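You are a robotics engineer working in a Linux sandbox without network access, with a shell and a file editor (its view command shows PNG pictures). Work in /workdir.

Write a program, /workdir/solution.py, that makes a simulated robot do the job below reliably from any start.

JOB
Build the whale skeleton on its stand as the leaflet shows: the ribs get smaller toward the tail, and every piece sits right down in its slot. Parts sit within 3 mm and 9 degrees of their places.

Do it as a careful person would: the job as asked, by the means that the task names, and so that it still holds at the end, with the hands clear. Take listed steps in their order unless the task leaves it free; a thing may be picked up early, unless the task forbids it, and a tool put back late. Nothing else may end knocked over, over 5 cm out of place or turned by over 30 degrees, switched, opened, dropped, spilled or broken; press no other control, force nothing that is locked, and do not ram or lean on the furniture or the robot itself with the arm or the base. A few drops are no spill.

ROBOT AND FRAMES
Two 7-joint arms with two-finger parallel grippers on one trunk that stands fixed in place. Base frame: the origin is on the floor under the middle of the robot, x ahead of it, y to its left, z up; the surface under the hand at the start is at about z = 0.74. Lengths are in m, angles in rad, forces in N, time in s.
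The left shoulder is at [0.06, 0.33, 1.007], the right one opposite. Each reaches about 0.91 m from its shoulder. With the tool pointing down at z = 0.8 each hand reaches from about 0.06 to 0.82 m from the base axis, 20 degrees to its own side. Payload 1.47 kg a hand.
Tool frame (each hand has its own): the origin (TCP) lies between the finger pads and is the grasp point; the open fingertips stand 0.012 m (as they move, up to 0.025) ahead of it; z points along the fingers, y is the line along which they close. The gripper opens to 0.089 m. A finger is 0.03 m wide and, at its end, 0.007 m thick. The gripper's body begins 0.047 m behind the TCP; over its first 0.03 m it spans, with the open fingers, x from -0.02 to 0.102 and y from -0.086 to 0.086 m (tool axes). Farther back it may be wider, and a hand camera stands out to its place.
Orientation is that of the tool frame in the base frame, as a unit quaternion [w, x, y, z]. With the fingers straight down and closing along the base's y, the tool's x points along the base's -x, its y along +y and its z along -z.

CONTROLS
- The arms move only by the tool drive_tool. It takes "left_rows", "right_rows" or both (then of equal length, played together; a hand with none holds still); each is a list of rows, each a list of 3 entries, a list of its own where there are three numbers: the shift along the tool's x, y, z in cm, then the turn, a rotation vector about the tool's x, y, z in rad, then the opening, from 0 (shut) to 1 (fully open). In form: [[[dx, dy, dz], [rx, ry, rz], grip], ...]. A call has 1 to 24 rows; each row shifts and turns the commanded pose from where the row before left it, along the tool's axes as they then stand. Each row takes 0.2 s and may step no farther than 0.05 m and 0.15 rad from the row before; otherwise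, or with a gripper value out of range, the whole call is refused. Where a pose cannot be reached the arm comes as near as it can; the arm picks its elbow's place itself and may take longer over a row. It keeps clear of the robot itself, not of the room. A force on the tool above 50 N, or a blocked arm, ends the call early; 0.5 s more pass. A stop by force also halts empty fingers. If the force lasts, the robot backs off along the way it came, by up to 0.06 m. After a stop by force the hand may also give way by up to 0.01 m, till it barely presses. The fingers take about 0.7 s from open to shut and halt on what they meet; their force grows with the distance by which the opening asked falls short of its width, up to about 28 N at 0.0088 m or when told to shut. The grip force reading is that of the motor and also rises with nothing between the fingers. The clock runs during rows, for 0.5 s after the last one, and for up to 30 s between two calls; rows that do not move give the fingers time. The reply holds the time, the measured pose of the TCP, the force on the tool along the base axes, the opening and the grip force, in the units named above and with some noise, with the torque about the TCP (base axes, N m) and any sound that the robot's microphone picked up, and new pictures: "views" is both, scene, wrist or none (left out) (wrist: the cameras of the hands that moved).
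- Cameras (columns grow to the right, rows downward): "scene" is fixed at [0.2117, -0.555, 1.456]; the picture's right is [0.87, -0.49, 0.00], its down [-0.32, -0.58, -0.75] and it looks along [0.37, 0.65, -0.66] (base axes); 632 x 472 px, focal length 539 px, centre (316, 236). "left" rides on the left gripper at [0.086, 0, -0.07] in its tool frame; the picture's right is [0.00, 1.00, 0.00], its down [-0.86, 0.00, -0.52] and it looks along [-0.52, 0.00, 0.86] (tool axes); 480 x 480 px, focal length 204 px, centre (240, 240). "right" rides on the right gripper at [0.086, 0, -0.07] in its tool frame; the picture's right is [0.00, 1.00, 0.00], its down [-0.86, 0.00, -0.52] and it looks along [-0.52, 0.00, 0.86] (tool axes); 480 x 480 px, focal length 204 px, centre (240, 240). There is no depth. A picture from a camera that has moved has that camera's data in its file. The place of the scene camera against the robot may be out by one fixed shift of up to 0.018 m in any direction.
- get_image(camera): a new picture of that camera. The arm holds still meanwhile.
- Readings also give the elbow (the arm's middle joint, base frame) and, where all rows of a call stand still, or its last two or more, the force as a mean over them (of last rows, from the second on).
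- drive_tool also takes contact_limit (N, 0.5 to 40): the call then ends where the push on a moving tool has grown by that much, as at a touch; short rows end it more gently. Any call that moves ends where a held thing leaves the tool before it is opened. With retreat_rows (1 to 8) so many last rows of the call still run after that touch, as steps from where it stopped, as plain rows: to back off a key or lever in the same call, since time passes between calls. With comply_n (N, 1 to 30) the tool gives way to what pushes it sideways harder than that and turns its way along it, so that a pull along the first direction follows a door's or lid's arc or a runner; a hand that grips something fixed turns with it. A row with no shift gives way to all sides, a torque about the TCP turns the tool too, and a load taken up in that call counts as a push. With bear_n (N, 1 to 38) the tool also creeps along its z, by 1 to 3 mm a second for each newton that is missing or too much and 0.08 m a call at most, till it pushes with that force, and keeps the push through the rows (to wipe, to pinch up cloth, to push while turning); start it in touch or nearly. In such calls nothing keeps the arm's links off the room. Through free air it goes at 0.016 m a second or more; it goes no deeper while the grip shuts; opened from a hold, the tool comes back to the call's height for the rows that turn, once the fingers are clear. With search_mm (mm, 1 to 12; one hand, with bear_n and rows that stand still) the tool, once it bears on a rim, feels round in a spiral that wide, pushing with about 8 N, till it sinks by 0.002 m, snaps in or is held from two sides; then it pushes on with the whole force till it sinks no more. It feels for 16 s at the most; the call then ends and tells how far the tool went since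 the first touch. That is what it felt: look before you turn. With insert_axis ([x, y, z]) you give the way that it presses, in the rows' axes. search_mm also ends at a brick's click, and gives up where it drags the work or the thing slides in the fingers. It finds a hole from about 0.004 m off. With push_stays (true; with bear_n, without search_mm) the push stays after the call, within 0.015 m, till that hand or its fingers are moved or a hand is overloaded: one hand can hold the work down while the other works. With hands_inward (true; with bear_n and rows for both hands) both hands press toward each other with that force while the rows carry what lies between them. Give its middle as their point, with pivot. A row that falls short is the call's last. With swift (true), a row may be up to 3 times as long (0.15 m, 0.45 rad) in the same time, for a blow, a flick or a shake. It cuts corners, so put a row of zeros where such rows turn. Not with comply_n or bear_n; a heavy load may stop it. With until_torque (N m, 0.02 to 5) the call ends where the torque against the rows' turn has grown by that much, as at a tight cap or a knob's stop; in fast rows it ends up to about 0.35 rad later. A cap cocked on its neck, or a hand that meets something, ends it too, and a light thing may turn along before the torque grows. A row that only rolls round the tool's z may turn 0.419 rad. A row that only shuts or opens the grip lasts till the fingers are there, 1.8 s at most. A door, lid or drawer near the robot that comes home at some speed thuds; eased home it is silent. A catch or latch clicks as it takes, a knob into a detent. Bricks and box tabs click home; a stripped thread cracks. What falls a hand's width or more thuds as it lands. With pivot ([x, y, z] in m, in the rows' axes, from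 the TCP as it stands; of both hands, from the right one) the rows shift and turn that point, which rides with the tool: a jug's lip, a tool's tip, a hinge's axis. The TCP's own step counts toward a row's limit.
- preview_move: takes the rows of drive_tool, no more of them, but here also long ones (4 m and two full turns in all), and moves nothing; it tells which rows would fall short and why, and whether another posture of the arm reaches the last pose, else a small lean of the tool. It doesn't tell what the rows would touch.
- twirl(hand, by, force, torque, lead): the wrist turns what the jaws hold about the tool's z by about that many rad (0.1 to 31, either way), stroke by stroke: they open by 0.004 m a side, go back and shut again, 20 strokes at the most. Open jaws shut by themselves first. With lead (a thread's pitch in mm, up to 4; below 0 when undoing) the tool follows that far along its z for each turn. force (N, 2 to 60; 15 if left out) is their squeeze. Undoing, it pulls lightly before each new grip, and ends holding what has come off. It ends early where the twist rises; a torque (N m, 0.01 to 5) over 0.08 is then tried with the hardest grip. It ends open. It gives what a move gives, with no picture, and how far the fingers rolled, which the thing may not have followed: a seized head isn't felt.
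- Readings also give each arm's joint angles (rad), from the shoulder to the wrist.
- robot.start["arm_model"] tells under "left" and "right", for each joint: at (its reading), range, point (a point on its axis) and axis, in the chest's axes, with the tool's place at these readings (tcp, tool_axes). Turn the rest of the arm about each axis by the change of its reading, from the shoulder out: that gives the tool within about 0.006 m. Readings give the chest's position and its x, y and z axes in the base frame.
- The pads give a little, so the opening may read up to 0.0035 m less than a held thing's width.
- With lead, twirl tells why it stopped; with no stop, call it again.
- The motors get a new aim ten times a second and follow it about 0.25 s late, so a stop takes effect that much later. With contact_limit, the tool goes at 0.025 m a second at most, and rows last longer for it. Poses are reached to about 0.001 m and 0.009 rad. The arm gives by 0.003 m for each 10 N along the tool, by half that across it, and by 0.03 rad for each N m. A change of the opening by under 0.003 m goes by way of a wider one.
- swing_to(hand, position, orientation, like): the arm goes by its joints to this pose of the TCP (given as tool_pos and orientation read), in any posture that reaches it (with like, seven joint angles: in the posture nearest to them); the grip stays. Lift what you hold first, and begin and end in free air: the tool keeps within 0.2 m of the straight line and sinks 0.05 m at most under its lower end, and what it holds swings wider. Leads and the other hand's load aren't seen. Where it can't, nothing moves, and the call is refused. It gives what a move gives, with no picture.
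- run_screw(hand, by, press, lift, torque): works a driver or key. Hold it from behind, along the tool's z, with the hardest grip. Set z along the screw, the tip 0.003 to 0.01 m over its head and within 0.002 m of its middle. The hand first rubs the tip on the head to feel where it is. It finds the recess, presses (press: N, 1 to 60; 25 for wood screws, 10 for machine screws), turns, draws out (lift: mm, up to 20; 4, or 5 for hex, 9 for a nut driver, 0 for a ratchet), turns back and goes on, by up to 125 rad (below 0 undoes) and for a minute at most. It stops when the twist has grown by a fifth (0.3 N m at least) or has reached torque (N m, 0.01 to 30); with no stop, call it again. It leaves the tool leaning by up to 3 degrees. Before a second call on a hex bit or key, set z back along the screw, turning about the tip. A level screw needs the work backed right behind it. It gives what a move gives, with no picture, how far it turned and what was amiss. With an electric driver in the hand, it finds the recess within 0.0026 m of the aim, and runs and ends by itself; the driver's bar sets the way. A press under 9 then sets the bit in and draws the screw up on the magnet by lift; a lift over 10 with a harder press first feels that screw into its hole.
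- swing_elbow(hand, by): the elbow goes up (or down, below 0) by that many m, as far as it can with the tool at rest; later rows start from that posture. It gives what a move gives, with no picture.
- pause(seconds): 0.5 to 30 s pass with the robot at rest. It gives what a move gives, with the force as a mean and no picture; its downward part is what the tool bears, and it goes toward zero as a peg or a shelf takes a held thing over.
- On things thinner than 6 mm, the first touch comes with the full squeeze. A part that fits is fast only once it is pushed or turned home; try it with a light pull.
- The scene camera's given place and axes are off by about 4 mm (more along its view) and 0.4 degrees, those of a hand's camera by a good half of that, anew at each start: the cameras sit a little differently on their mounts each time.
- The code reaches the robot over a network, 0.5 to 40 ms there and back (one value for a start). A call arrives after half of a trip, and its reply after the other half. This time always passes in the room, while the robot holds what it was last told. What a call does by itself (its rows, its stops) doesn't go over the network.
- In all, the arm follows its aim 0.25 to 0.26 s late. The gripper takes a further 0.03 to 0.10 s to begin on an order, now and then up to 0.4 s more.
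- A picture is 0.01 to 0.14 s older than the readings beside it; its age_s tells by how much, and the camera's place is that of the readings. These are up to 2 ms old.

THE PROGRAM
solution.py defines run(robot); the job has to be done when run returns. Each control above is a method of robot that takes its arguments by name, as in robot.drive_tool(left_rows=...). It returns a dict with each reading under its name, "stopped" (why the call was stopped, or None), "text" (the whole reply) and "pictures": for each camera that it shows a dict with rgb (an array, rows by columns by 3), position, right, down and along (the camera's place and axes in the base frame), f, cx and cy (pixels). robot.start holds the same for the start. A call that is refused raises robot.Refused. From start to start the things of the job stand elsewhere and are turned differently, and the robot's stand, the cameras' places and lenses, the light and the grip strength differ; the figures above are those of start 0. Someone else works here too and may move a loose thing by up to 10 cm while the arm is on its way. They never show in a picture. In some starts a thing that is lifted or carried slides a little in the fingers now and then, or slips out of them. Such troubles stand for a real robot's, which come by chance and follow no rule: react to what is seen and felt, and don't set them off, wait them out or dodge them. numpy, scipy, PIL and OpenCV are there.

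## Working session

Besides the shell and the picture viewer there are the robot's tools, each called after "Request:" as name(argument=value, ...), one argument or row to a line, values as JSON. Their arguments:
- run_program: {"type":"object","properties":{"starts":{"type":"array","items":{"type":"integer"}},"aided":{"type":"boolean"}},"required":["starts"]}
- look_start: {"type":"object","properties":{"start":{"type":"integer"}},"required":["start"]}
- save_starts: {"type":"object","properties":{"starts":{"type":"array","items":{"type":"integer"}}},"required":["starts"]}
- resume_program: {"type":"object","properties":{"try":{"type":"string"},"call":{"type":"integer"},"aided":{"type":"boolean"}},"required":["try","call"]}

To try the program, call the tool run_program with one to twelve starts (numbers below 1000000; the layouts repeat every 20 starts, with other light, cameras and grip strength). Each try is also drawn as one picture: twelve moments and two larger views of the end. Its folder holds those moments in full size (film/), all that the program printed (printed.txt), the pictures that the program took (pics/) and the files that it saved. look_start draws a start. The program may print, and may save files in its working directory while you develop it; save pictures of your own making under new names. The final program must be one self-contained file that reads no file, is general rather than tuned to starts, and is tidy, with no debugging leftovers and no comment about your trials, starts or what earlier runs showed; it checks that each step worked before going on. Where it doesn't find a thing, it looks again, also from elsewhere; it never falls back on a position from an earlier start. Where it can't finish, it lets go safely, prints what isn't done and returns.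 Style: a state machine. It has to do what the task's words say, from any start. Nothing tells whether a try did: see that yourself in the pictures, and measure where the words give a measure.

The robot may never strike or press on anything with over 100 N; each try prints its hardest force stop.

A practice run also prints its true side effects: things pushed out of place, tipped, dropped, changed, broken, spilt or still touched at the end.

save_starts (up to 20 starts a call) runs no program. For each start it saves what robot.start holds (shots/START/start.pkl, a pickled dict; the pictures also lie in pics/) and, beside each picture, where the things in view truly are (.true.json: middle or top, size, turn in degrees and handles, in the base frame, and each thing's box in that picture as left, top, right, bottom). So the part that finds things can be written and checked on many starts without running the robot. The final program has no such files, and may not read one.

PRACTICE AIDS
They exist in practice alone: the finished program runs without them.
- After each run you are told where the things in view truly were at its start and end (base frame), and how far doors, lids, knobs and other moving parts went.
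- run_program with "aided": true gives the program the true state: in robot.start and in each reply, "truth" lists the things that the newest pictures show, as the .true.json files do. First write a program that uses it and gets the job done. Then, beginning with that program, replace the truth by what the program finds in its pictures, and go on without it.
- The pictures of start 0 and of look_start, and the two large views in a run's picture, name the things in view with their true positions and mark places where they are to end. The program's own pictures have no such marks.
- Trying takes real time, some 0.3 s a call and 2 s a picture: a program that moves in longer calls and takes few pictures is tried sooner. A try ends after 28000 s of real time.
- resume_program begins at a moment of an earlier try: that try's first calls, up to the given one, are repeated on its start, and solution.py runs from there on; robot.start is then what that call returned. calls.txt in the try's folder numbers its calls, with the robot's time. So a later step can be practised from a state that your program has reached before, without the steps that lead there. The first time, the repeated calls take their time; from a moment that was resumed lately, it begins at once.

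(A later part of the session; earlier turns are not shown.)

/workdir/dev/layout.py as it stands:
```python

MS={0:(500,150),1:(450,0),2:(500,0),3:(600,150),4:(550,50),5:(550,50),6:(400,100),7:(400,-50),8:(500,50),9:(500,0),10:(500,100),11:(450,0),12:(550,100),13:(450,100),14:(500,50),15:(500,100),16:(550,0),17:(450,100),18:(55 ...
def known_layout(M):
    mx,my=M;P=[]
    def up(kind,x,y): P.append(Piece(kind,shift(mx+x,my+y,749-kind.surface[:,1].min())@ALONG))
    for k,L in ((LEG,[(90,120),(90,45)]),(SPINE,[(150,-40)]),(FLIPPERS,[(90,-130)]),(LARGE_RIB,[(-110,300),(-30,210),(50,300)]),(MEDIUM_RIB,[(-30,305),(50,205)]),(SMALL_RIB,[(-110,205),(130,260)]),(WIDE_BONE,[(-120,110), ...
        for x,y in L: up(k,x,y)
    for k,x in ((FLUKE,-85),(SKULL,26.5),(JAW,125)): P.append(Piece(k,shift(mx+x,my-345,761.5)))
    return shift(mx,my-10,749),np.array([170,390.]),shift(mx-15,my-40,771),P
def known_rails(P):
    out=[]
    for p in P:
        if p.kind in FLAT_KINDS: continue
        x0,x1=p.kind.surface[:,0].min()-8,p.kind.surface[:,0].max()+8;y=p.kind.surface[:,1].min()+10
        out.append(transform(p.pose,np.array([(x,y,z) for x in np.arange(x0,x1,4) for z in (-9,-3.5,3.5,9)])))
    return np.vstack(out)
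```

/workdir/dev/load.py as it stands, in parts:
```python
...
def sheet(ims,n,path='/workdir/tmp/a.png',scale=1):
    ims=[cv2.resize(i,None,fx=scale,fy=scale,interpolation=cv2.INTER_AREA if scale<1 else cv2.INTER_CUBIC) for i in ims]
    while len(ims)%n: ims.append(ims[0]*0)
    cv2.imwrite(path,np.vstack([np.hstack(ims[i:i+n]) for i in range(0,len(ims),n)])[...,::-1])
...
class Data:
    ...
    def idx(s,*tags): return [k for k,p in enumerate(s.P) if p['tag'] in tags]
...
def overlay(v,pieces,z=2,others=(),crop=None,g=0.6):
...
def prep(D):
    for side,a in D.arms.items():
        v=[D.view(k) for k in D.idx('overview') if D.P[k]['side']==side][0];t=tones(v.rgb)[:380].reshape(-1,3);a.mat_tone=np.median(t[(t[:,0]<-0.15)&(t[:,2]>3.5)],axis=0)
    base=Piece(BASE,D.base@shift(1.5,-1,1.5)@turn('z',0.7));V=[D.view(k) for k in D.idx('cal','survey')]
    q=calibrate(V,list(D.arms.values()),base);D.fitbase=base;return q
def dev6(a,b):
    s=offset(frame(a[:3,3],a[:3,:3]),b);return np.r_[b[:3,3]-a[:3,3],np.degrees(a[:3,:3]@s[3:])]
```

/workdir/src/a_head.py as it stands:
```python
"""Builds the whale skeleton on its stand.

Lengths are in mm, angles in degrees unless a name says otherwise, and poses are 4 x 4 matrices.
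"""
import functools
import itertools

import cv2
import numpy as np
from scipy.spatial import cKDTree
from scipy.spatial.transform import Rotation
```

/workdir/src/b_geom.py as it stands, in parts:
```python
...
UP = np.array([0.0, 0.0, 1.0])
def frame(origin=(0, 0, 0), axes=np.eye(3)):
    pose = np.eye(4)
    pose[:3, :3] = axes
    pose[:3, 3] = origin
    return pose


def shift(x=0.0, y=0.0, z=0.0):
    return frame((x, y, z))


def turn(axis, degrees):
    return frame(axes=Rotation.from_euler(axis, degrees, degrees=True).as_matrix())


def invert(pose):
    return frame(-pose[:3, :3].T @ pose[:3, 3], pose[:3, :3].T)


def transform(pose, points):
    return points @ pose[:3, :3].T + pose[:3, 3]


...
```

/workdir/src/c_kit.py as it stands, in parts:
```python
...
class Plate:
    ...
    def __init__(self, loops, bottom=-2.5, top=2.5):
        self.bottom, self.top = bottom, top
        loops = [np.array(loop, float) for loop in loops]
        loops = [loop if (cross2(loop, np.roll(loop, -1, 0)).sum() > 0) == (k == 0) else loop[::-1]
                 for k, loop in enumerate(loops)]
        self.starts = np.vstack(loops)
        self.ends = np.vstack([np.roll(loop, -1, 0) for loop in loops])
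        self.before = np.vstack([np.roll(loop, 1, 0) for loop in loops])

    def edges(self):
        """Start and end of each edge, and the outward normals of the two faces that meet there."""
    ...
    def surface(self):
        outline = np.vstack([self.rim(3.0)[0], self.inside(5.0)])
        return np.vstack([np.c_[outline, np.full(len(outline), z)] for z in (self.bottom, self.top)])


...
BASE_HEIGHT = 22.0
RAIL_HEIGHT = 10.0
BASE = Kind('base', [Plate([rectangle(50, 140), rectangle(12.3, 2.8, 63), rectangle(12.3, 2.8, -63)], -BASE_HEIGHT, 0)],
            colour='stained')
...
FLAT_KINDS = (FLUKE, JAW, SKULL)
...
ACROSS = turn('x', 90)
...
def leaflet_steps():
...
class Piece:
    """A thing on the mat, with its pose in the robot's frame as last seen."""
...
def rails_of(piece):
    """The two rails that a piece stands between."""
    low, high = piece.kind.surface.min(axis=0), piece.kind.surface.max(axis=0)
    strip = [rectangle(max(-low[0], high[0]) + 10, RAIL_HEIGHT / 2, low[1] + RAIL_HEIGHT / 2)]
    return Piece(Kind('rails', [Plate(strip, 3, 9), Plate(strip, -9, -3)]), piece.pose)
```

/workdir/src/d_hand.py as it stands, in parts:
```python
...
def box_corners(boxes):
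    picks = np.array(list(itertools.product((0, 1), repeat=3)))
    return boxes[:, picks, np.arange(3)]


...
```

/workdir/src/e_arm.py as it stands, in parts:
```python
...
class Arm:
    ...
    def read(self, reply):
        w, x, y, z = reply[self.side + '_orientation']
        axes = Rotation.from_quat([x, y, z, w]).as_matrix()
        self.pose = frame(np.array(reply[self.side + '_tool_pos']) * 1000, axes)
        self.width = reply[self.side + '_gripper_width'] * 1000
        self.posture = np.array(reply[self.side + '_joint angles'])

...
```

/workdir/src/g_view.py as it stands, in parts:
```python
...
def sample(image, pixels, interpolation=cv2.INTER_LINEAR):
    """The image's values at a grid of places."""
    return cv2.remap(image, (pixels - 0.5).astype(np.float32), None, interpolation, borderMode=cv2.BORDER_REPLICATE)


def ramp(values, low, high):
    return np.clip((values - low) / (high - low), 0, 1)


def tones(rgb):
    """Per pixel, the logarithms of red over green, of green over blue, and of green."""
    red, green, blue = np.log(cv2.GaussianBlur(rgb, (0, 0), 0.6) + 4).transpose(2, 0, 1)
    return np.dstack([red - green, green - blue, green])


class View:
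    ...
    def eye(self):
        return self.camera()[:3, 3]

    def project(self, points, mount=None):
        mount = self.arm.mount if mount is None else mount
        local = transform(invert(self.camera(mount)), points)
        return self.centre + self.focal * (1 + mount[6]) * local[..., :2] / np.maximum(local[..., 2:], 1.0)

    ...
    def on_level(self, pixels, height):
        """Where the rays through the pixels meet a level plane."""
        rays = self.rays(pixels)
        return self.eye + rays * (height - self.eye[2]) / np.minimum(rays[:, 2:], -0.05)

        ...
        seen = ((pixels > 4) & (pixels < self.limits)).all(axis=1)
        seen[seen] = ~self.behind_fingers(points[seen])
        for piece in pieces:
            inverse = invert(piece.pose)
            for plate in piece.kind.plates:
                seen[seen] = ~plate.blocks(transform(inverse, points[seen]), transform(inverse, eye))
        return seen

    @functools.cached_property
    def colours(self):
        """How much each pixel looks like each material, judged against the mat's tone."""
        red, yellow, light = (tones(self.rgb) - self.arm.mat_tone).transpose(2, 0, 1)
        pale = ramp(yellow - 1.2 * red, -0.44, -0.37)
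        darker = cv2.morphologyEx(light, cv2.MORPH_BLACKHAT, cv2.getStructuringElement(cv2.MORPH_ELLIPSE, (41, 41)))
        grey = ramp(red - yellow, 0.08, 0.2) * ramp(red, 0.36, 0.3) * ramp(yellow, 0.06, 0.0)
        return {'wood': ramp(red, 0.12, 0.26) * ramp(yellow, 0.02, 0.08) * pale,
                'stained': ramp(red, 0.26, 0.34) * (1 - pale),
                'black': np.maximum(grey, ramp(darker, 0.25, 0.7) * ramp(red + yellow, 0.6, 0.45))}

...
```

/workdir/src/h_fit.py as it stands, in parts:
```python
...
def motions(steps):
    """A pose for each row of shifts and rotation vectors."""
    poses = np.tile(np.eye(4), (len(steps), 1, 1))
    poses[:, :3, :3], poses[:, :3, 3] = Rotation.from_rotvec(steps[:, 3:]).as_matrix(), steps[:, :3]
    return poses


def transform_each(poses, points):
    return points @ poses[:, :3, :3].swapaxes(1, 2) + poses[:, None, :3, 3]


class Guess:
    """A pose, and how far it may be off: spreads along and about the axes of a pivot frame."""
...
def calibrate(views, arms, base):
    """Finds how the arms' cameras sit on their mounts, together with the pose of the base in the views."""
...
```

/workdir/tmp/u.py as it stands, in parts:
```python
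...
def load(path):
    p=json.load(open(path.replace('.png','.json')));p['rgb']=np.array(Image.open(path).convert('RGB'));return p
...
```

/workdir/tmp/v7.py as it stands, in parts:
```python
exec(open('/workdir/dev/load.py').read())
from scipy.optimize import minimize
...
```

```bash
cd /workdir; python3 - <<'E'
s=open('/workdir/src/g_view.py').read()
s=s.replace("pale = ramp(yellow - 1.2 * red, -0.44, -0.37)","pale = ramp(yellow - 0.73 * red + 0.06 * light, -0.25, -0.19)")
s=s.replace("""        return {'wood':""","""        return {'mat': ramp(np.hypot(red, yellow), 0.16, 0.1),
                'wood':""")
s=s.replace('''    @functools.cached_property
    def colours''','''    def uncovered(self, pieces=()):
        """A mask of the pixels that show neither the hand nor one of the pieces."""
        covered = np.zeros(self.rgb.shape[:2], np.uint8)
        covered[int(self.limits[1]):] = 1
        for corners in box_corners(self.fingers):
            cv2.fillConvexPoly(covered, cv2.convexHull(self.project(transform(self.tool, corners)).astype(np.int32)), 1)
        for piece in pieces:
            for plate in piece.kind.plates:
                for z in np.linspace(plate.bottom, plate.top, 4):
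                    loops = [transform(piece.pose @ shift(z=z), np.pad(loop, ((0, 0), (0, 1)))) for loop in plate.loops]
                    cv2.fillPoly(covered, [self.project(loop).astype(np.int32) for loop in loops], 1)
        return cv2.dilate(covered, np.ones((3, 3)), borderValue=1) == 0

    @functools.cached_property
    def colours''')
open('/workdir/src/g_view.py','w').write(s)
s=open('/workdir/src/c_kit.py').read()
s=s.replace("        self.starts = np.vstack(loops)\n","        self.loops = loops\n        self.starts = np.vstack(loops)\n")
open('/workdir/src/c_kit.py','w').write(s)
s=open('/workdir/src/a_head.py').read().replace("from scipy.spatial import cKDTree","from scipy import ndimage\nfrom scipy.spatial import cKDTree");open('/workdir/src/a_head.py','w').write(s)
E
cat > src/i_find.py <<'E'

# ---------------------------------------------------------------- finding things

TABLE_HEIGHT = 740.0  # roughly, as the task gives it


def largest_region(mask):
    labels, count = ndimage.label(mask)
    return labels == 1 + np.argmax(np.bincount(labels.ravel(), minlength=2)[1:]) if count else mask


def find_mat_tone(view):
    """The tone of the largest green patch in the picture; None if there is none."""
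    tone = tones(view.rgb)
    lit = view.uncovered() & (tone[..., 2] > 3.2)
    if lit.sum() < 5000:
        return None
    patch = largest_region(lit & (tone[..., 0] < min(np.percentile(tone[lit, 0], 4) + 0.1, -0.08)))
    return np.median(tone[patch], axis=0) if patch.sum() > 4000 else None


def level_map(views, colour, height, cell):
    """Points on a level plane within the arms' reach, and the share of the views that show the colour there."""
    points = np.mgrid[0:1100:cell, -900:900:cell, 0:1].transpose(1, 2, 3, 0)[:, :, 0] + height * UP
    votes, count = np.zeros((2, *points.shape[:2]))
    for view in views:
        pixels = view.project(points)
        usable = sample(np.float32(view.uncovered()), pixels) * (np.linalg.norm(points - view.eye, axis=2) < 750)
        votes += usable * sample(view.colours[colour], pixels)
        count += usable
    return points, votes / np.maximum(count, 0.9)


def bounding_rectangle(points):
    """The pose, with y along the longer sides and to the robot's left, and the half size of a box round level points."""
    middle, size, degrees = cv2.minAreaRect(np.float32(points[:, :2]))
    degrees = (degrees + 90 * (size[0] > size[1]) + 90) % 180 - 90
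    return shift(*middle, points[0, 2]) @ turn('z', degrees), np.sort(size) / 2


def find_mat(views, height):
    points, share = level_map(views, 'mat', height, 4)
    region = largest_region(ndimage.binary_opening(ndimage.binary_closing(share > 0.45, iterations=3), iterations=3))
    return bounding_rectangle(points[region]) if region.sum() > 4000 else None


def find_base(views, mat, half_size):
    """The base: the stained patch on the mat that best fits its shape; None if none does."""
    fits = []
    for view in views:
        points, share = level_map([view], 'stained', mat[2, 3] + BASE_HEIGHT, 3)
        on_mat = (np.abs(transform(invert(mat), points)[..., :2]) < half_size + 20).all(axis=2)
        region = largest_region(ndimage.binary_opening(on_mat & (share > 0.4), iterations=2))
        if region.sum() > 1000:
            pose = bounding_rectangle(points[region])[0]
            fits.append(Fit(views, BASE, Guess(pose, pose, (8, 10, 8), (0.02, 0.02, 3))))
    best = max(fits, key=lambda fit: fit.score, default=None)
    return Piece(BASE, best.pose) if best and best.score > 0.3 else None


class Hull:
    """The cells of a box in which all views could have something of one colour, other than the known pieces."""

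    CELL = 2.5

    def __init__(self, views, colour, floor, half_size, height, known):
        self.corner = floor @ shift(*-half_size) @ np.diag([self.CELL] * 3 + [1])
        shape = (np.r_[2 * half_size, height] / self.CELL).astype(int)
        cells = np.indices(shape, np.int16).reshape(3, -1).T
        misses, count = np.zeros((2, len(cells)), np.float32)
        for view in views:
            pixels = view.project(transform(self.corner, cells + 0.5))
            column, row = np.clip(pixels, 0, np.array(view.rgb.shape[1::-1]) - 1).astype(int).T
            usable = view.uncovered([piece for piece in known if piece.kind.colour == colour])[row, column]
            misses += usable * (1 - view.colours[colour][row, column])
            count += usable
            alive = misses < 4
            cells, misses, count = cells[alive], misses[alive], count[alive]
        self.cells = np.zeros(shape, np.float32)
        self.cells[tuple(cells.T)] = np.exp(-(misses / (0.5 + 0.08 * count)) ** 2) * ramp(count, 1, min(4, len(views)))
        for piece in known:
            self.clear(piece)

    def index(self, points):
        cells = np.floor(transform(np.linalg.inv(self.corner), points)).astype(int)
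        inside = ((cells >= 0) & (cells < self.cells.shape)).all(axis=-1)
        return tuple(np.moveaxis(cells * inside[..., None], -1, 0)), inside

    def clear(self, piece):
        """Takes a piece, and a little round it, out of the hull."""
        taken = np.zeros(self.cells.shape, bool)
        taken[self.index(transform(piece.pose, piece.kind.surface))[0]] = True
        self.cells[ndimage.maximum_filter(taken, 3)] = 0

    def candidates(self, kind, count):
        """Distinct poses in which the kind fills the hull best, from a swarm of random ones."""
        plate = kind.plates[0]
        rim, normals = plate.rim(2.0)
        band = rim + 5 * normals
        band = band[cKDTree(rim).query(band)[0] > 4]
        inner, outer = (np.pad(RANDOM.choice(points, 70), ((0, 0), (0, 1))) for points in (plate.inside(1.0), band))
        filled = np.argwhere(self.cells > 0.5)
        if len(filled) < 10:
            return []
        smooth = ndimage.gaussian_filter(self.cells, 0.7)

        def scores(poses, step=1):
            def fill(points):
                index, inside = self.index(transform_each(poses, points[::step]))
                return (smooth[index] * inside).mean(axis=1)
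            return fill(inner) - 0.7 * fill(outer)

        size = 20000
        yaws = Rotation.from_rotvec(RANDOM.uniform(0, 2 * np.pi, (size, 1)) * UP).as_matrix()
        poses = np.tile(np.eye(4), (4 * size, 1, 1))
        poses[:, :3, :3] = np.vstack([yaws, yaws @ ACROSS[:3, :3], Rotation.random(2 * size, RANDOM).as_matrix()])
        poses[:, :3, 3] = (transform(self.corner, RANDOM.choice(filled, 4 * size) + 0.5)
                           - (poses[:, :3, :3] @ RANDOM.choice(inner, 4 * size)[..., None])[..., 0])
        poses = poses[np.argsort(-scores(poses, 3))[:500]]
        best = scores(poses)
        middle = frame(kind.middle)
        for width in np.geomspace(4, 0.5, 60):
            steps = width * RANDOM.normal(size=(len(poses), 6)) * ([0.7] * 3 + [1 / kind.radius] * 3)
            trials = poses @ middle @ motions(steps * (RANDOM.random(steps.shape) < 0.5)) @ invert(middle)
            trial_scores = scores(trials)
            better = trial_scores > best
            poses[better], best[better] = trials[better], trial_scores[better]
        chosen = []
        for pose in poses[np.argsort(-best)[:np.sum(best > 0.2)]]:
            points = transform(pose, inner)
            if len(chosen) < count and all(mismatch(kind, pose, other) > 6 for other in chosen):
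                chosen.append(pose)
        return chosen


def mismatch(kind, first, second):
    """How far the corners of a piece move between two poses, as the root of the mean square."""
    corners = kind.edges[0]
    return min(np.sqrt(np.mean(np.sum((transform(first @ twin, corners) - transform(second, corners)) ** 2, axis=1)))
               for twin in kind.twins)


def loose_guess(kind, pose, shifts, turns):
    return Guess(pose, frame(transform(pose, kind.middle)), shifts, turns)


def find_pieces(views, hull, kind, count, known):
    """Up to count pieces of one kind in the hull, each checked against the edges in the views."""
    found = []
    turns = [np.degrees(3 / kind.radius) + 1.5] * 3
    while len(found) < count:
        fits = []
        for pose in hull.candidates(kind, 6):
            fits.append(Fit(views, kind, loose_guess(kind, pose, (3, 3, 4), turns), known + found))
            if fits[-1].score > 0.6:
                break
        best = max(fits, key=lambda fit: fit.score, default=None)
        if not best or best.score < 0.42:
            break
        print('      dbg', kind.name, len(fits), round(best.score, 2), best.count)
        found.append(Piece(kind, best.pose))
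        hull.clear(found[-1])
    return found
E
cat > tmp/v8.py <<'E'
exec(open('/workdir/dev/load.py').read())
for run in sys.argv[1:]:
    D=Data(run);t=time.time()
    OV=[D.view(k) for k in D.idx('overview')]
    for v in OV: v.arm.mat_tone=find_mat_tone(v);print(v.arm.mat_tone)
    mat,half=find_mat(OV,740);print(mat[:3,3]-[*D.M,0],half,dev6(np.eye(4),mat)[3:])
    base=find_base(OV,mat,half);print(dev6(D.base,base.pose),time.time()-t)
    V=[D.view(k) for k in D.idx('cal','survey')]
    print(calibrate(V,list(D.arms.values()),base),dev6(D.base,base.pose))
    mat,half=find_mat(V+OV,base.pose[2,3]-22);print(mat[:3,3]-[*D.M,0],half,dev6(np.eye(4),mat)[3:],time.time()-t)
    known=[base];H={c:Hull(V,c,mat,half+10,130,known) for c in ('wood','black')};print(time.time()-t)
    sheet([(255*np.clip(f(h.cells),0,1)).astype(np.uint8)[...,None].repeat(3,2) for h in H.values() for f in (lambda c:c.max(2),lambda c:np.pad(c[:40].max(0).T[::-1],((0,c.shape[0]-c.shape[2]),(0,0))),lambda c:np.pad(c[90:].max(0).T[::-1],((0,c.shape[0]-c.shape[2]),(0,0))))],3,scale=1.5)
    kinds=[s.kind for s in leaflet_steps()]
    for kind in sorted(set(kinds),key=lambda k:-k.radius):
        F=find_pieces(V,H[kind.colour],kind,kinds.count(kind),known);known+=F
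        print(kind.name,kinds.count(kind),[round(min(mismatch(kind,f.pose,p.pose) for p in D.pieces if p.kind is kind),1) for f in F],round(time.time()-t,1))
E
python3 tmp/v8.py 013_start3 013_start7
```

```text
[-0.29  0.08  4.61]
[-0.29  0.1   4.53]
[ 20. -94. 740.] [164. 332.] [0. 0. 0.]
[ 3.26 -3.31 -9.65  0.   -0.   -0.13] 0.321793794631958
0.8135421930267812 [-0.34  0.35 -0.65 -0.    0.    0.01]
[ 14.   -40.   748.35] [162. 382.] [0. 0. 0.] 1.845790147781372
8.027265071868896
spine 1 [] 11.9
      dbg flipper piece 1 0.83 2910
flipper piece 1 [np.float64(1.0)] 13.4
      dbg leg 1 0.71 1938
      dbg leg 3 0.64 1669
leg 2 [np.float64(0.7), np.float64(0.7)] 16.2
      dbg large rib 1 0.68 740
large rib 3 [np.float64(0.6)] 19.8
      dbg skull 1 0.84 1169
skull 1 [np.float64(1.2)] 20.9
      dbg fluke 1 0.97 916
fluke 1 [np.float64(0.7)] 21.9
      dbg jaw 1 0.91 1296
jaw 1 [np.float64(0.7)] 23.2
      dbg medium rib 1 0.71 1151
      dbg medium rib 1 0.71 556
medium rib 2 [np.float64(0.6), np.float64(0.7)] 25.4
small rib 2 [] 28.1
wide tail bone 3 [] 30.7
narrow tail bone 2 [] 33.2
[-0.26  0.11  4.39]
[-0.22  0.14  4.29]
[ 14.   4. 740.] [166. 346.] [0. 0. 0.]
[-1.83  0.24 -1.64  0.    0.   -0.08] 0.31484055519104004
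0.8634766605320395 [ 0.08  0.22  0.05 -0.02 -0.01  0.  ]
[ 14.   -40.   749.05] [162. 382.] [0. 0. 0.] 1.7539644241333008
6.819956064224243
spine 1 [] 12.5
flipper piece 1 [] 14.7
      dbg leg 4 0.71 2041
leg 2 [np.float64(0.5)] 20.5
      dbg large rib 1 0.65 833
large rib 3 [np.float64(0.6)] 23.4
      dbg skull 1 0.92 1044
skull 1 [np.float64(0.8)] 24.4
      dbg fluke 1 1.06 817
fluke 1 [np.float64(0.3)] 25.4
      dbg jaw 1 1.03 1309
jaw 1 [np.float64(0.6)] 26.3
medium rib 2 [] 28.7
small rib 2 [] 31.5
wide tail bone 3 [] 33.6
narrow tail bone 2 [] 35.9
```

View /workdir/tmp/a.png

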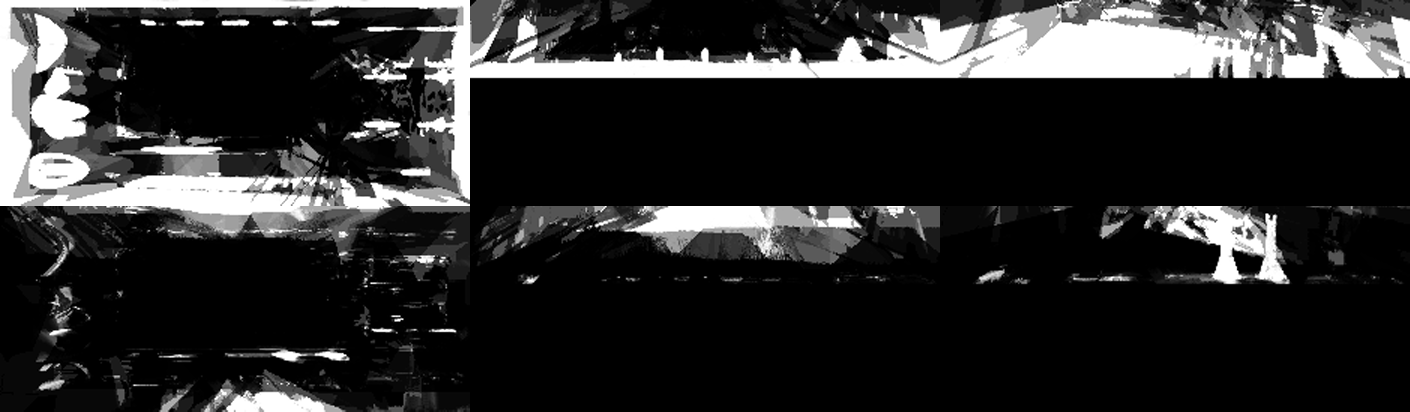

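```bash
cd /workdir; python3 - <<'E'
s=open('/workdir/src/g_view.py').read()
s=s.replace('''    @functools.cached_property
    def grain''','''    @functools.cached_property
    def standing_out(self):
        """How much each pixel differs from its wider surroundings."""
        difference = tones(self.rgb) - tones(np.float32(cv2.medianBlur(np.uint8(self.rgb), 51)))
        return ramp(np.linalg.norm(difference * [3, 3, 1], axis=2), 0.12, 0.28)

    def covered_by(self, pose, half_size):
        """A mask of the pixels in which a level rectangle lies."""
        pixels = np.indices(self.rgb.shape[1::-1]).T.reshape(-1, 2) + 0.5
        inside = np.abs(transform(invert(pose), self.on_level(pixels, pose[2, 3]))[:, :2]) < half_size
        return inside.all(axis=1).reshape(self.rgb.shape[:2])

    @functools.cached_property
    def grain''')
open('/workdir/src/g_view.py','w').write(s)
s=open('/workdir/src/i_find.py').read()
s=s.replace("def __init__(self, views, colour, floor, half_size, height, known):","def __init__(self, views, colour, mat, mat_half_size, floor, half_size, height, known):")
s=s.replace("misses += usable * (1 - view.colours[colour][row, column])","""evidence = view.colours[colour] * np.maximum(view.covered_by(mat, mat_half_size - 5), view.standing_out)
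            misses += usable * (1 - evidence[row, column])""")
open('/workdir/src/i_find.py','w').write(s)
s=open('/workdir/tmp/v8.py').read().replace("Hull(V,c,mat,half+10","Hull(V,c,mat,half,mat,half+10");open('/workdir/tmp/v8.py','w').write(s)
E
python3 tmp/v8.py 013_start3 013_start7
```

```text
[-0.29  0.08  4.61]
[-0.29  0.1   4.53]
[ 20. -94. 740.] [164. 332.] [0. 0. 0.]
[ 3.26 -3.31 -9.65  0.   -0.   -0.13] 0.34266090393066406
0.8135421930267812 [-0.34  0.35 -0.65 -0.    0.    0.01]
[ 14.   -40.   748.35] [162. 382.] [0. 0. 0.] 2.1111371517181396
8.126908540725708
spine 1 [] 12.3
      dbg flipper piece 1 0.82 2928
flipper piece 1 [np.float64(0.9)] 13.7
      dbg leg 1 0.71 1937
      dbg leg 1 0.64 1649
leg 2 [np.float64(0.7), np.float64(0.7)] 15.9
      dbg large rib 1 0.68 740
      dbg large rib 1 0.79 1134
      dbg large rib 6 0.45 522
large rib 3 [np.float64(0.6), np.float64(0.5), np.float64(79.4)] 20.5
      dbg skull 1 0.84 1175
skull 1 [np.float64(1.1)] 21.7
      dbg fluke 1 0.97 916
fluke 1 [np.float64(0.7)] 22.6
      dbg jaw 1 0.91 1285
jaw 1 [np.float64(0.7)] 23.7
      dbg medium rib 1 0.71 1148
      dbg medium rib 1 0.67 286
medium rib 2 [np.float64(0.6), np.float64(546.4)] 25.6
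      dbg small rib 1 0.64 580
      dbg small rib 6 0.66 86
small rib 2 [np.float64(0.6), np.float64(572.0)] 29.3
      dbg wide tail bone 6 0.5 64
wide tail bone 3 [np.float64(241.2)] 35.1
      dbg narrow tail bone 1 0.76 21
narrow tail bone 2 [np.float64(181.0)] 39.5
[-0.26  0.11  4.39]
[-0.22  0.14  4.29]
[ 14.   4. 740.] [166. 346.] [0. 0. 0.]
[-1.82  0.19 -1.51  0.    0.   -0.09] 0.3133716583251953
0.8633093525179856 [ 0.08  0.22  0.05 -0.02 -0.01  0.  ]
[ 14.   -40.   749.05] [162. 382.] [0. 0. 0.] 1.831650733947754
8.183645486831665
spine 1 [] 12.3
flipper piece 1 [] 14.6
      dbg leg 1 0.72 2041
      dbg leg 1 0.63 1780
leg 2 [np.float64(0.8), np.float64(0.6)] 16.7
      dbg large rib 1 0.65 833
      dbg large rib 1 0.74 1096
large rib 3 [np.float64(0.6), np.float64(0.5)] 21.0
      dbg skull 1 0.92 1046
skull 1 [np.float64(0.8)] 22.0
      dbg fluke 1 1.06 817
fluke 1 [np.float64(0.3)] 22.9
      dbg jaw 1 1.03 1307
jaw 1 [np.float64(0.6)] 23.9
      dbg medium rib 1 0.69 928
      dbg medium rib 1 0.65 612
medium rib 2 [np.float64(0.6), np.float64(0.4)] 26.0
      dbg small rib 6 0.49 102
      dbg small rib 1 0.64 501
small rib 2 [np.float64(577.7), np.float64(0.5)] 29.3
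wide tail bone 3 [] 31.8
      dbg narrow tail bone 1 0.68 22
      dbg narrow tail bone 1 1.17 24
narrow tail bone 2 [np.float64(173.9), np.float64(181.6)] 33.5
```

View /workdir/tmp/a.png

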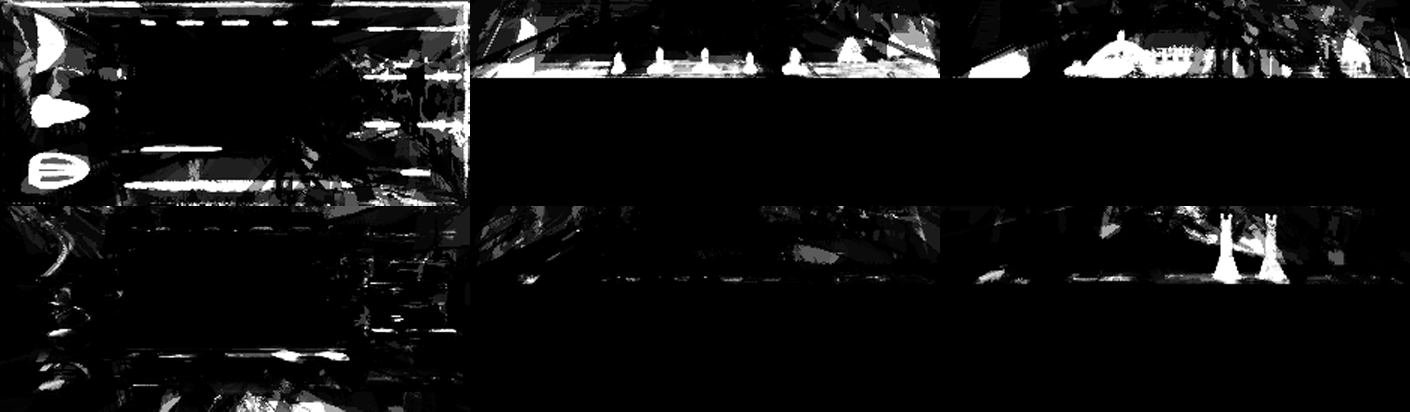

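```bash
cd /workdir; python3 - <<'E'
s=open('/workdir/src/i_find.py').read()
a=s.index("class Hull:")
s=s[:a]+'''class Rest:
    """A family of poses at rest: an attitude, how far it may tilt, and how high over the mat its lowest point may be."""

    def __init__(self, attitude, tilt, lift):
        self.attitude, self.tilt, self.lift = attitude, tilt, lift

    def orientations(self, count):
        yaws = Rotation.from_rotvec(RANDOM.uniform(0, 2 * np.pi, (count, 1)) * UP)
        tilts = Rotation.from_rotvec(RANDOM.normal(0, np.radians(self.tilt), (count, 3)) * (1 - UP))
        return (yaws * tilts).as_matrix() @ self.attitude[:3, :3]


STANDING = Rest(ACROSS, 0, 0)
LYING = Rest(np.eye(4), 0, BASE_HEIGHT)
LEANING = Rest(np.eye(4), 15, BASE_HEIGHT)
ANYHOW = Rest(np.eye(4), 80, 150)


class Hull:
    """The cells of a box in which all views could have something of one colour, other than the known pieces."""

    CELL = 2.5

    def __init__(self, views, colour, mat, floor, half_size, height, known):
        self.mat = mat
        self.corner = floor @ shift(*-half_size) @ np.diag([self.CELL] * 3 + [1])
        shape = (np.r_[2 * half_size, height] / self.CELL).astype(int)
        cells = np.indices(shape, np.int16).reshape(3, -1).T
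        misses, count = np.zeros((2, len(cells)), np.float32)
        for view in views:
            pixels = view.project(transform(self.corner, cells + 0.5))
            column, row = np.clip(pixels, 0, np.array(view.rgb.shape[1::-1]) - 1).astype(int).T
            usable = view.uncovered([piece for piece in known if piece.kind.colour == colour])[row, column]
            evidence = view.colours[colour] * np.maximum(view.covered_by(mat.pose, mat.half_size - 5), view.standing_out)
            misses += usable * (1 - evidence[row, column])
            count += usable
            alive = misses < 4
            cells, misses, count = cells[alive], misses[alive], count[alive]
        self.cells = np.zeros(shape, np.float32)
        self.cells[tuple(cells.T)] = np.exp(-(misses / (0.5 + 0.08 * count)) ** 2) * ramp(count, 1, 3)
        for piece in known:
            self.clear(piece)

    def index(self, points):
        cells = np.floor(transform(np.linalg.inv(self.corner), points)).astype(int)
        inside = ((cells >= 0) & (cells < self.cells.shape)).all(axis=-1)
        return tuple(np.moveaxis(cells * inside[..., None], -1, 0)), inside

    def clear(self, piece):
        """Takes a piece, and a little round it, out of the hull."""
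        taken = np.zeros(self.cells.shape, bool)
        taken[self.index(transform(piece.pose, piece.kind.surface))[0]] = True
        self.cells[ndimage.maximum_filter(taken, 3)] = 0

    def candidates(self, kind, rest, count):
        """Distinct poses of one family in which the kind fills the hull best."""
        filled = transform(self.corner, np.argwhere(self.cells > 0.5) + 0.5)
        if len(filled) < 10:
            return []
        smooth = ndimage.gaussian_filter(self.cells, 0.6)
        inner, outer = template(kind, rest)

        def fill(poses, points):
            index, inside = self.index(transform_each(poses, points))
            return (smooth[index] * inside).mean(axis=1)

        def scores(poses):
            lowest = transform_each(poses, kind.edges[0])[..., 2].min(axis=1) - self.mat.pose[2, 3]
            misplaced = np.maximum(0, np.maximum(-lowest - 1, lowest - rest.lift - 1))
            return fill(poses, inner) - 0.7 * fill(poses, outer) - 0.05 * misplaced

        poses = np.tile(np.eye(4), (300000, 1, 1))
        poses[:, :3, :3] = RANDOM.choice(rest.orientations(20000), len(poses))
        poses[:, :3, 3] = RANDOM.choice(filled, len(poses)) - (poses[:, :3, :3] @ RANDOM.choice(inner, len(poses))[..., None])[..., 0]
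        if rest is STANDING:
            poses[:, 2, 3] = self.mat.pose[2, 3] - kind.surface[:, 1].min()
        for points, keep in ((inner[:6], 40000), (inner[6:26], 8000)):
            poses = poses[np.argsort(-fill(poses, points))[:keep]]
        poses = poses[np.argsort(-scores(poses))[:300]]
        best = scores(poses)
        freedom = np.array([0.7, 0.7, 0.7 * (rest.lift > 0), *np.array([rest.tilt > 0, rest.tilt > 0, 1]) / kind.radius])
        for width in np.geomspace(3, 0.7, 40):
            steps = motions(width * freedom * RANDOM.normal(size=(len(poses), 6)) * (RANDOM.random((len(poses), 6)) < 0.6))
            middles = transform_each(poses, kind.middle[None])[:, 0]
            steps[:, :3, 3] += middles - (steps[:, :3, :3] @ middles[..., None])[..., 0]
            trial_scores = scores(steps @ poses)
            better = trial_scores > best
            poses[better], best[better] = (steps @ poses)[better], trial_scores[better]
        chosen = []
        for pose in poses[np.argsort(-best)[:np.sum(best > 0.2)]]:
            if len(chosen) < count and all(mismatch(kind, pose, other) > 5 for other in chosen):
                chosen.append(pose)
        return chosen


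def template(kind, rest):
    """Points on a piece and points just round it, without those that rails would hide."""
    plate = kind.plates[0]
    rim, normals = plate.rim(2.0)
    band = rim + 5 * normals
    band = band[cKDTree(rim).query(band)[0] > 4]
    lowest = rim[:, 1].min() + RAIL_HEIGHT if rest is STANDING else -np.inf
    return (np.pad(RANDOM.choice(points[points[:, 1] > lowest], 70), ((0, 0), (0, 1))) for points in (plate.inside(1.0), band))


def mismatch(kind, first, second):
    """How far the corners of a piece move between two poses, as the root of the mean square."""
    corners = kind.edges[0]
    return min(np.sqrt(np.mean(np.sum((transform(first @ twin, corners) - transform(second, corners)) ** 2, axis=1)))
               for twin in kind.twins)


def loose_guess(kind, pose, shifts, turns):
    return Guess(pose, frame(transform(pose, kind.middle)), shifts, turns)


def find_piece(views, hull, kind, known, rests):
    """A piece of one kind in the hull, checked against the edges in the views; None if there is none."""
    occupied = cKDTree(np.vstack([transform(piece.pose, piece.kind.surface) for piece in known]))
    yaw = np.degrees(3 / kind.radius) + 1
    fits = []
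    for rest in rests:
        tilt = yaw if rest.tilt else 1.5
        for pose in hull.candidates(kind, rest, 4):
            rails = [rails_of(Piece(kind, pose))] if rest is STANDING else []
            fit = Fit(views, kind, loose_guess(kind, pose, (3, 3, 4 if rest.lift else 1), (tilt, tilt, yaw)), known + rails)
            overlap = np.mean(occupied.query(transform(fit.pose, kind.surface), distance_upper_bound=3)[0] < 3)
            print('      dbg', kind.name, rest.tilt, rest.lift, round(fit.score, 2), fit.count, round(overlap, 2), fit.pose[:3, 3])
            if fit.count > 100 and (overlap < 0.15 or rest is not STANDING):
                fits.append(fit)
                if fit.score > 0.62 and not rest.lift:
                    break
        if any(fit.score > 0.62 for fit in fits):
            break
    best = max(fits, key=lambda fit: fit.score, default=None)
    return Piece(kind, best.pose) if best and best.score > 0.5 else None
'''
s=s.replace('''def find_mat(views, height):
''','''class Mat:
    def __init__(self, pose, half_size):
        self.pose, self.half_size = pose, half_size


def find_mat(views, height):
''').replace("return bounding_rectangle(points[region]) if region.sum() > 4000 else None","return Mat(*bounding_rectangle(points[region])) if region.sum() > 4000 else None")
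s=s.replace("def find_base(views, mat, half_size):","def find_base(views, mat):").replace("mat[2, 3] + BASE_HEIGHT","mat.pose[2, 3] + BASE_HEIGHT").replace("transform(invert(mat), points)[..., :2]) < half_size + 20","transform(invert(mat.pose), points)[..., :2]) < mat.half_size + 20")
open('/workdir/src/i_find.py','w').write(s)
E
cat > tmp/v8.py <<'E'
exec(open('/workdir/dev/load.py').read())
for run in sys.argv[1:]:
    D=Data(run);t=time.time()
    OV=[D.view(k) for k in D.idx('overview')]
    for v in OV: v.arm.mat_tone=find_mat_tone(v)
    mat=find_mat(OV,740);base=find_base(OV,mat)
    V=[D.view(k) for k in D.idx('cal','survey')]
    print(calibrate(V,list(D.arms.values()),base),dev6(D.base,base.pose))
    mat=find_mat(V+OV,base.pose[2,3]-22)
    known=[base];H={c:Hull(V,c,mat,mat.pose,mat.half_size,130,known) for c in ('wood','black')};print(time.time()-t)
    for kind in sorted([s.kind for s in leaflet_steps()],key=lambda k:-k.radius):
        f=find_piece(V,H[kind.colour],kind,known,[LYING] if kind in FLAT_KINDS else [STANDING])
        if f: known.append(f);H[kind.colour].clear(f)
        print(kind.name,f and round(min(mismatch(kind,f.pose,p.pose) for p in D.pieces if p.kind is kind),1),round(time.time()-t,1))
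E
python3 tmp/v8.py 013_start3 > tmp/o1.txt & python3 tmp/v8.py 013_start7 > tmp/o2.txt; wait; cat tmp/o1.txt tmp/o2.txt
```

```text
0.8135421930267812 [-0.34  0.35 -0.65 -0.    0.    0.01]
21.342881441116333
      dbg spine 0 0 0.61 5229 0.0 [749.59 110.53 763.42]
      dbg spine 0 0 0.44 5259 0.0 [749.78  75.83 762.2 ]
      dbg spine 0 0 0.35 5077 0.0 [749.67  57.48 761.99]
      dbg spine 0 0 0.45 5244 0.0 [749.66 127.86 763.13]
spine 0.9 27.9
      dbg flipper piece 0 0 0.92 2573 0.0 [689.39  20.62 798.67]
flipper piece 0.9 29.1
      dbg leg 0 0 0.76 1802 0.0 [689.48 195.3  760.76]
leg 0.7 30.2
      dbg leg 0 0 0.68 1516 0.0 [689.61 269.81 760.62]
leg 0.7 31.2
      dbg large rib 0 0 0.76 664 0.0 [649.71 450.1  814.63]
large rib 0.6 31.8
      dbg large rib 0 0 0.85 1054 0.0 [569.65 360.22 814.7 ]
large rib 0.5 32.8
      dbg large rib 0 0 0.76 534 0.0 [489.74 449.95 815.02]
large rib 0.5 33.6
      dbg skull 0 22.0 0.84 1165 0.0 [ 626.7 -194.   761.7]
      dbg skull 0 22.0 0.84 1169 0.0 [ 626.69 -194.    761.66]
      dbg skull 0 22.0 0.84 1170 0.0 [ 626.67 -194.03  761.63]
      dbg skull 0 22.0 0.84 1167 0.0 [ 626.73 -193.94  761.73]
skull 1.1 35.7
      dbg fluke 0 22.0 0.97 916 0.0 [ 515.27 -194.96  760.89]
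      dbg fluke 0 22.0 0.97 915 0.0 [ 515.26 -194.97  760.89]
      dbg fluke 0 22.0 0.97 916 0.0 [ 515.29 -194.97  760.89]
      dbg fluke 0 22.0 0.97 916 0.0 [ 515.2  -194.94  760.93]
fluke 0.7 37.7
      dbg jaw 0 22.0 0.9 1281 0.0 [ 725.04 -194.5   761.58]
      dbg jaw 0 22.0 0.91 1284 0.0 [ 725.06 -194.55  761.37]
      dbg jaw 0 22.0 0.91 1288 0.0 [ 725.05 -194.46  761.44]
      dbg jaw 0 22.0 0.91 1283 0.0 [ 725.05 -194.46  761.49]
jaw 0.7 39.8
      dbg medium rib 0 0 0.78 469 0.0 [569.39 454.99 798.89]
medium rib 0.7 40.6
      dbg medium rib 0 0 0.78 1044 0.0 [649.6  355.28 798.69]
medium rib 0.6 41.3
      dbg small rib 0 0 0.72 525 0.0 [729.45 410.19 782.66]
small rib 0.7 42.0
      dbg small rib 0 0 0.76 745 0.0 [489.35 355.28 783.08]
small rib 0.9 42.8
      dbg wide tail bone 0 0 0.81 710 0.0 [480.02 110.4  762.69]
wide tail bone 0.5 43.5
      dbg wide tail bone 0 0 0.81 778 0.0 [479.82 260.16 762.65]
wide tail bone 0.5 44.3
      dbg wide tail bone 0 0 0.81 809 0.0 [480.12  35.35 762.59]
wide tail bone 0.6 45.0
      dbg narrow tail bone 0 0 0.72 484 0.0 [479.69 184.9  762.51]
narrow tail bone 0.6 45.6
      dbg narrow tail bone 0 0 0.78 527 0.0 [479.89 -34.58 762.53]
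narrow tail bone 0.7 46.5
0.864145892588255 [ 0.08  0.22  0.04 -0.02 -0.01  0.  ]
21.30724000930786
      dbg spine 0 0 0.64 5258 0.0 [550.24 -89.86 764.19]
spine 0.4 24.0
      dbg flipper piece 0 0 0.97 2446 0.0 [ 490.17 -179.98  798.87]
flipper piece 0.3 25.1
      dbg leg 0 0 0.79 1875 0.0 [490.24  -4.7  761.23]
leg 0.5 26.0
      dbg leg 0 0 0.68 1624 0.0 [490.19  70.11 761.18]
leg 0.4 27.4
      dbg large rib 0 0 0.7 770 0.0 [450.08 250.1  815.51]
large rib 0.5 28.4
      dbg large rib 0 0 0.8 1028 0.0 [369.94 160.18 815.34]
large rib 0.4 29.5
      dbg large rib 0 0 0.68 548 0.0 [289.92 250.21 815.58]
large rib 0.6 31.2
      dbg skull 0 22.0 0.92 1045 0.0 [ 427.29 -394.9   761.51]
      dbg skull 0 22.0 0.92 1046 0.0 [ 427.3  -394.88  761.52]
      dbg skull 0 22.0 0.92 1045 0.0 [ 427.28 -394.93  761.5 ]
      dbg skull 0 22.0 0.92 1043 0.0 [ 427.3  -394.92  761.51]
skull 0.8 34.4
      dbg fluke 0 22.0 1.06 817 0.0 [ 315.13 -394.93  761.43]
      dbg fluke 0 22.0 1.06 815 0.0 [ 315.14 -394.94  761.41]
      dbg fluke 0 22.0 1.06 817 0.0 [ 315.15 -394.93  761.42]
      dbg fluke 0 22.0 1.06 818 0.0 [ 315.13 -394.92  761.46]
fluke 0.2 38.6
      dbg jaw 0 22.0 1.03 1307 0.0 [ 525.35 -394.76  761.81]
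      dbg jaw 0 22.0 1.03 1308 0.0 [ 525.35 -394.77  761.8 ]
      dbg jaw 0 22.0 1.03 1307 0.0 [ 525.35 -394.76  761.82]
      dbg jaw 0 22.0 1.03 1309 0.0 [ 525.35 -394.77  761.8 ]
jaw 0.6 43.0
      dbg medium rib 0 0 0.75 851 0.0 [449.97 155.05 799.56]
medium rib 0.6 43.9
      dbg medium rib 0 0 0.69 567 0.0 [369.88 254.92 799.21]
medium rib 0.3 44.6
      dbg small rib 0 0 0.75 418 0.0 [529.98 210.32 783.24]
small rib 0.4 45.2
      dbg small rib 0 0 0.75 693 0.0 [289.86 155.29 783.39]
small rib 0.6 46.9
      dbg wide tail bone 0 0 0.85 748 0.0 [280.    60.19 762.87]
wide tail bone 0.2 47.6
      dbg wide tail bone 0 0 0.87 718 0.0 [280.12 -89.94 762.98]
wide tail bone 0.2 48.3
      dbg wide tail bone 0 0 0.85 789 0.0 [ 280.19 -164.89  762.69]
wide tail bone 0.4 49.1
      dbg narrow tail bone 0 0 0.78 438 0.0 [280.   -14.89 762.84]
narrow tail bone 0.2 49.8
      dbg narrow tail bone 0 0 0.81 479 0.0 [ 280.08 -235.13  762.68]
narrow tail bone 0.4 50.5
```

```bash
cd /workdir; cat >> dev/load.py <<'E'
def state_at(D,k):
    "pieces as the blind run believed them at picture k: (others incl. base and rails, current piece at its rack, note)"
    i=D.P[k]['i'];ps=[Piece(p.kind,p.pose) for p in D.pieces];cur=None;note=None;R=[rails_of(p) for p in ps if p.kind not in FLAT_KINDS]
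    for n in D.notes:
        if n[0]>i+1: break
        if n[1]=='piece' and n[0]<=i:
            if cur is not None and cur in ps: cur.pose=note[5];cur.step=note[2]
            cur=min(ps,key=lambda p:np.abs(p.pose-n[3]).sum());note=n
        if n[1]=='lost' and cur in ps: ps.remove(cur)
    return [p for p in ps if p is not cur]+[D.fitbase]+R,cur,note
E
cat > tmp/v9.py <<'E'
exec(open('/workdir/dev/load.py').read())
D=Data('013_start7');prep(D);mat=find_mat([D.view(k) for k in D.idx('cal','survey')],749);ims=[]
for k0 in (52,68,137):
    known,cur,note=state_at(D,k0);V=[D.view(k) for k in range(k0,k0+5)];t=time.time()
    print(cur.kind.name,[(q['name'],q['centre'],q['tilt']) for q in D.P[k0]['truth'] if q['tilt']>3])
    H=Hull(V,'wood',mat,frame([*cur.middle[:2],749]),np.array([150,150.]),130,known)
    f=find_piece(V,H,cur.kind,known,[STANDING,LYING,LEANING,ANYHOW]);print(f and f.middle,time.time()-t)
    ims+=[overlay(v,[f] if f else [],2,known,crop=480) for v in V[:3]]
sheet(ims,3)
E
python3 tmp/v9.py; grep -A3 LOST runs/013_start7/printed.txt
```

```text
large rib []
      dbg large rib 0 0 0.91 482 0.13 [370.07 160.17 815.22]
[370.09 160.15 801.08] 1.919067621231079
medium rib [('large rib', [0.407, 0.098, 0.78], 126)]
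      dbg medium rib 0 0 0.09 357 0.04 [487.27 287.94 798.98]
      dbg medium rib 0 0 0.11 351 0.0 [490.65 287.87 798.9 ]
      dbg medium rib 0 0 0.09 376 0.02 [484.92 286.78 798.9 ]
      dbg medium rib 0 0 0.1 355 0.04 [481.83 289.21 799.02]
      dbg medium rib 0 22.0 0.01 680 0.07 [239.04 155.48 760.18]
      dbg medium rib 0 22.0 0.01 702 0.07 [238.46 160.37 758.9 ]
      dbg medium rib 0 22.0 0.04 703 0.07 [241.96 153.93 769.69]
      dbg medium rib 0 22.0 0.01 724 0.05 [239.51 165.52 759.45]
      dbg medium rib 15 22.0 0.11 848 0.0 [228.88 184.39 767.91]
      dbg medium rib 15 22.0 0.11 870 0.0 [227.47 184.06 767.99]
      dbg medium rib 15 22.0 0.14 831 0.0 [234.13 169.38 785.7 ]
      dbg medium rib 15 22.0 0.12 853 0.0 [225.73 186.07 761.88]
      dbg medium rib 80 150 0.39 293 0.0 [508.69 288.34 782.72]
      dbg medium rib 80 150 0.46 488 0.0 [503.72 291.47 777.88]
      dbg medium rib 80 150 0.33 281 0.0 [502.88 289.53 779.14]
      dbg medium rib 80 150 0.55 432 0.01 [509.69 289.62 775.51]
[501.53 289.98 775.54] 8.699757099151611
fluke [('large rib', [0.407, 0.098, 0.78], 126), ('wide tail bone', [0.303, -0.121, 0.756], 101)]
      dbg fluke 0 0 0.21 344 0.0 [ 295.08 -406.82  776.96]
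      dbg fluke 0 0 0.18 348 0.0 [ 296.06 -405.89  777.6 ]
      dbg fluke 0 0 0.15 352 0.0 [ 322.57 -396.47  777.08]
      dbg fluke 0 0 0.2 343 0.0 [ 296.07 -405.29  777.83]
      dbg fluke 0 22.0 1.12 539 0.0 [ 307.49 -399.29  761.99]
      dbg fluke 0 22.0 1.12 539 0.0 [ 307.49 -399.29  761.94]
      dbg fluke 0 22.0 1.12 539 0.0 [ 307.48 -399.29  762.06]
      dbg fluke 0 22.0 1.12 535 0.0 [ 307.48 -399.29  761.89]
[ 309.75 -404.76  761.91] 5.700682878494263
LOST empty [409.3 111.4 996.6]
   T lost large rib [0.385, -0.018, 0.851] -180.0 0 [0.803, 0.899] tcp [409.3 111.4 996.6]
[]
===== large rib in notch 4
--
LOST empty [ 400.9  110.9 1027.6]
   T lost medium rib [0.45, 0.155, 0.789] -90.0 0 [0.749, 0.829] tcp [ 400.9  110.9 1027.6]
look seek blocked [ 2.9 -0.8 -1.5  1.6 -0.8  1.5 -1.5]
look seek blocked [ 3.1 -0.7 -1.7  1.6 -0.7  1.5 -0.6]
--
LOST empty [ 337.2 -399.5  781.1]
[('large rib', [0.407, 0.098, 0.78], 126), ('wide tail bone', [0.303, -0.121, 0.756], 101)]
===== jaw
grip right done w 55.9 q [-38.  22.  29. 128. -18.  35. -85.] err [ 1.5  0.2 -0.4]
```

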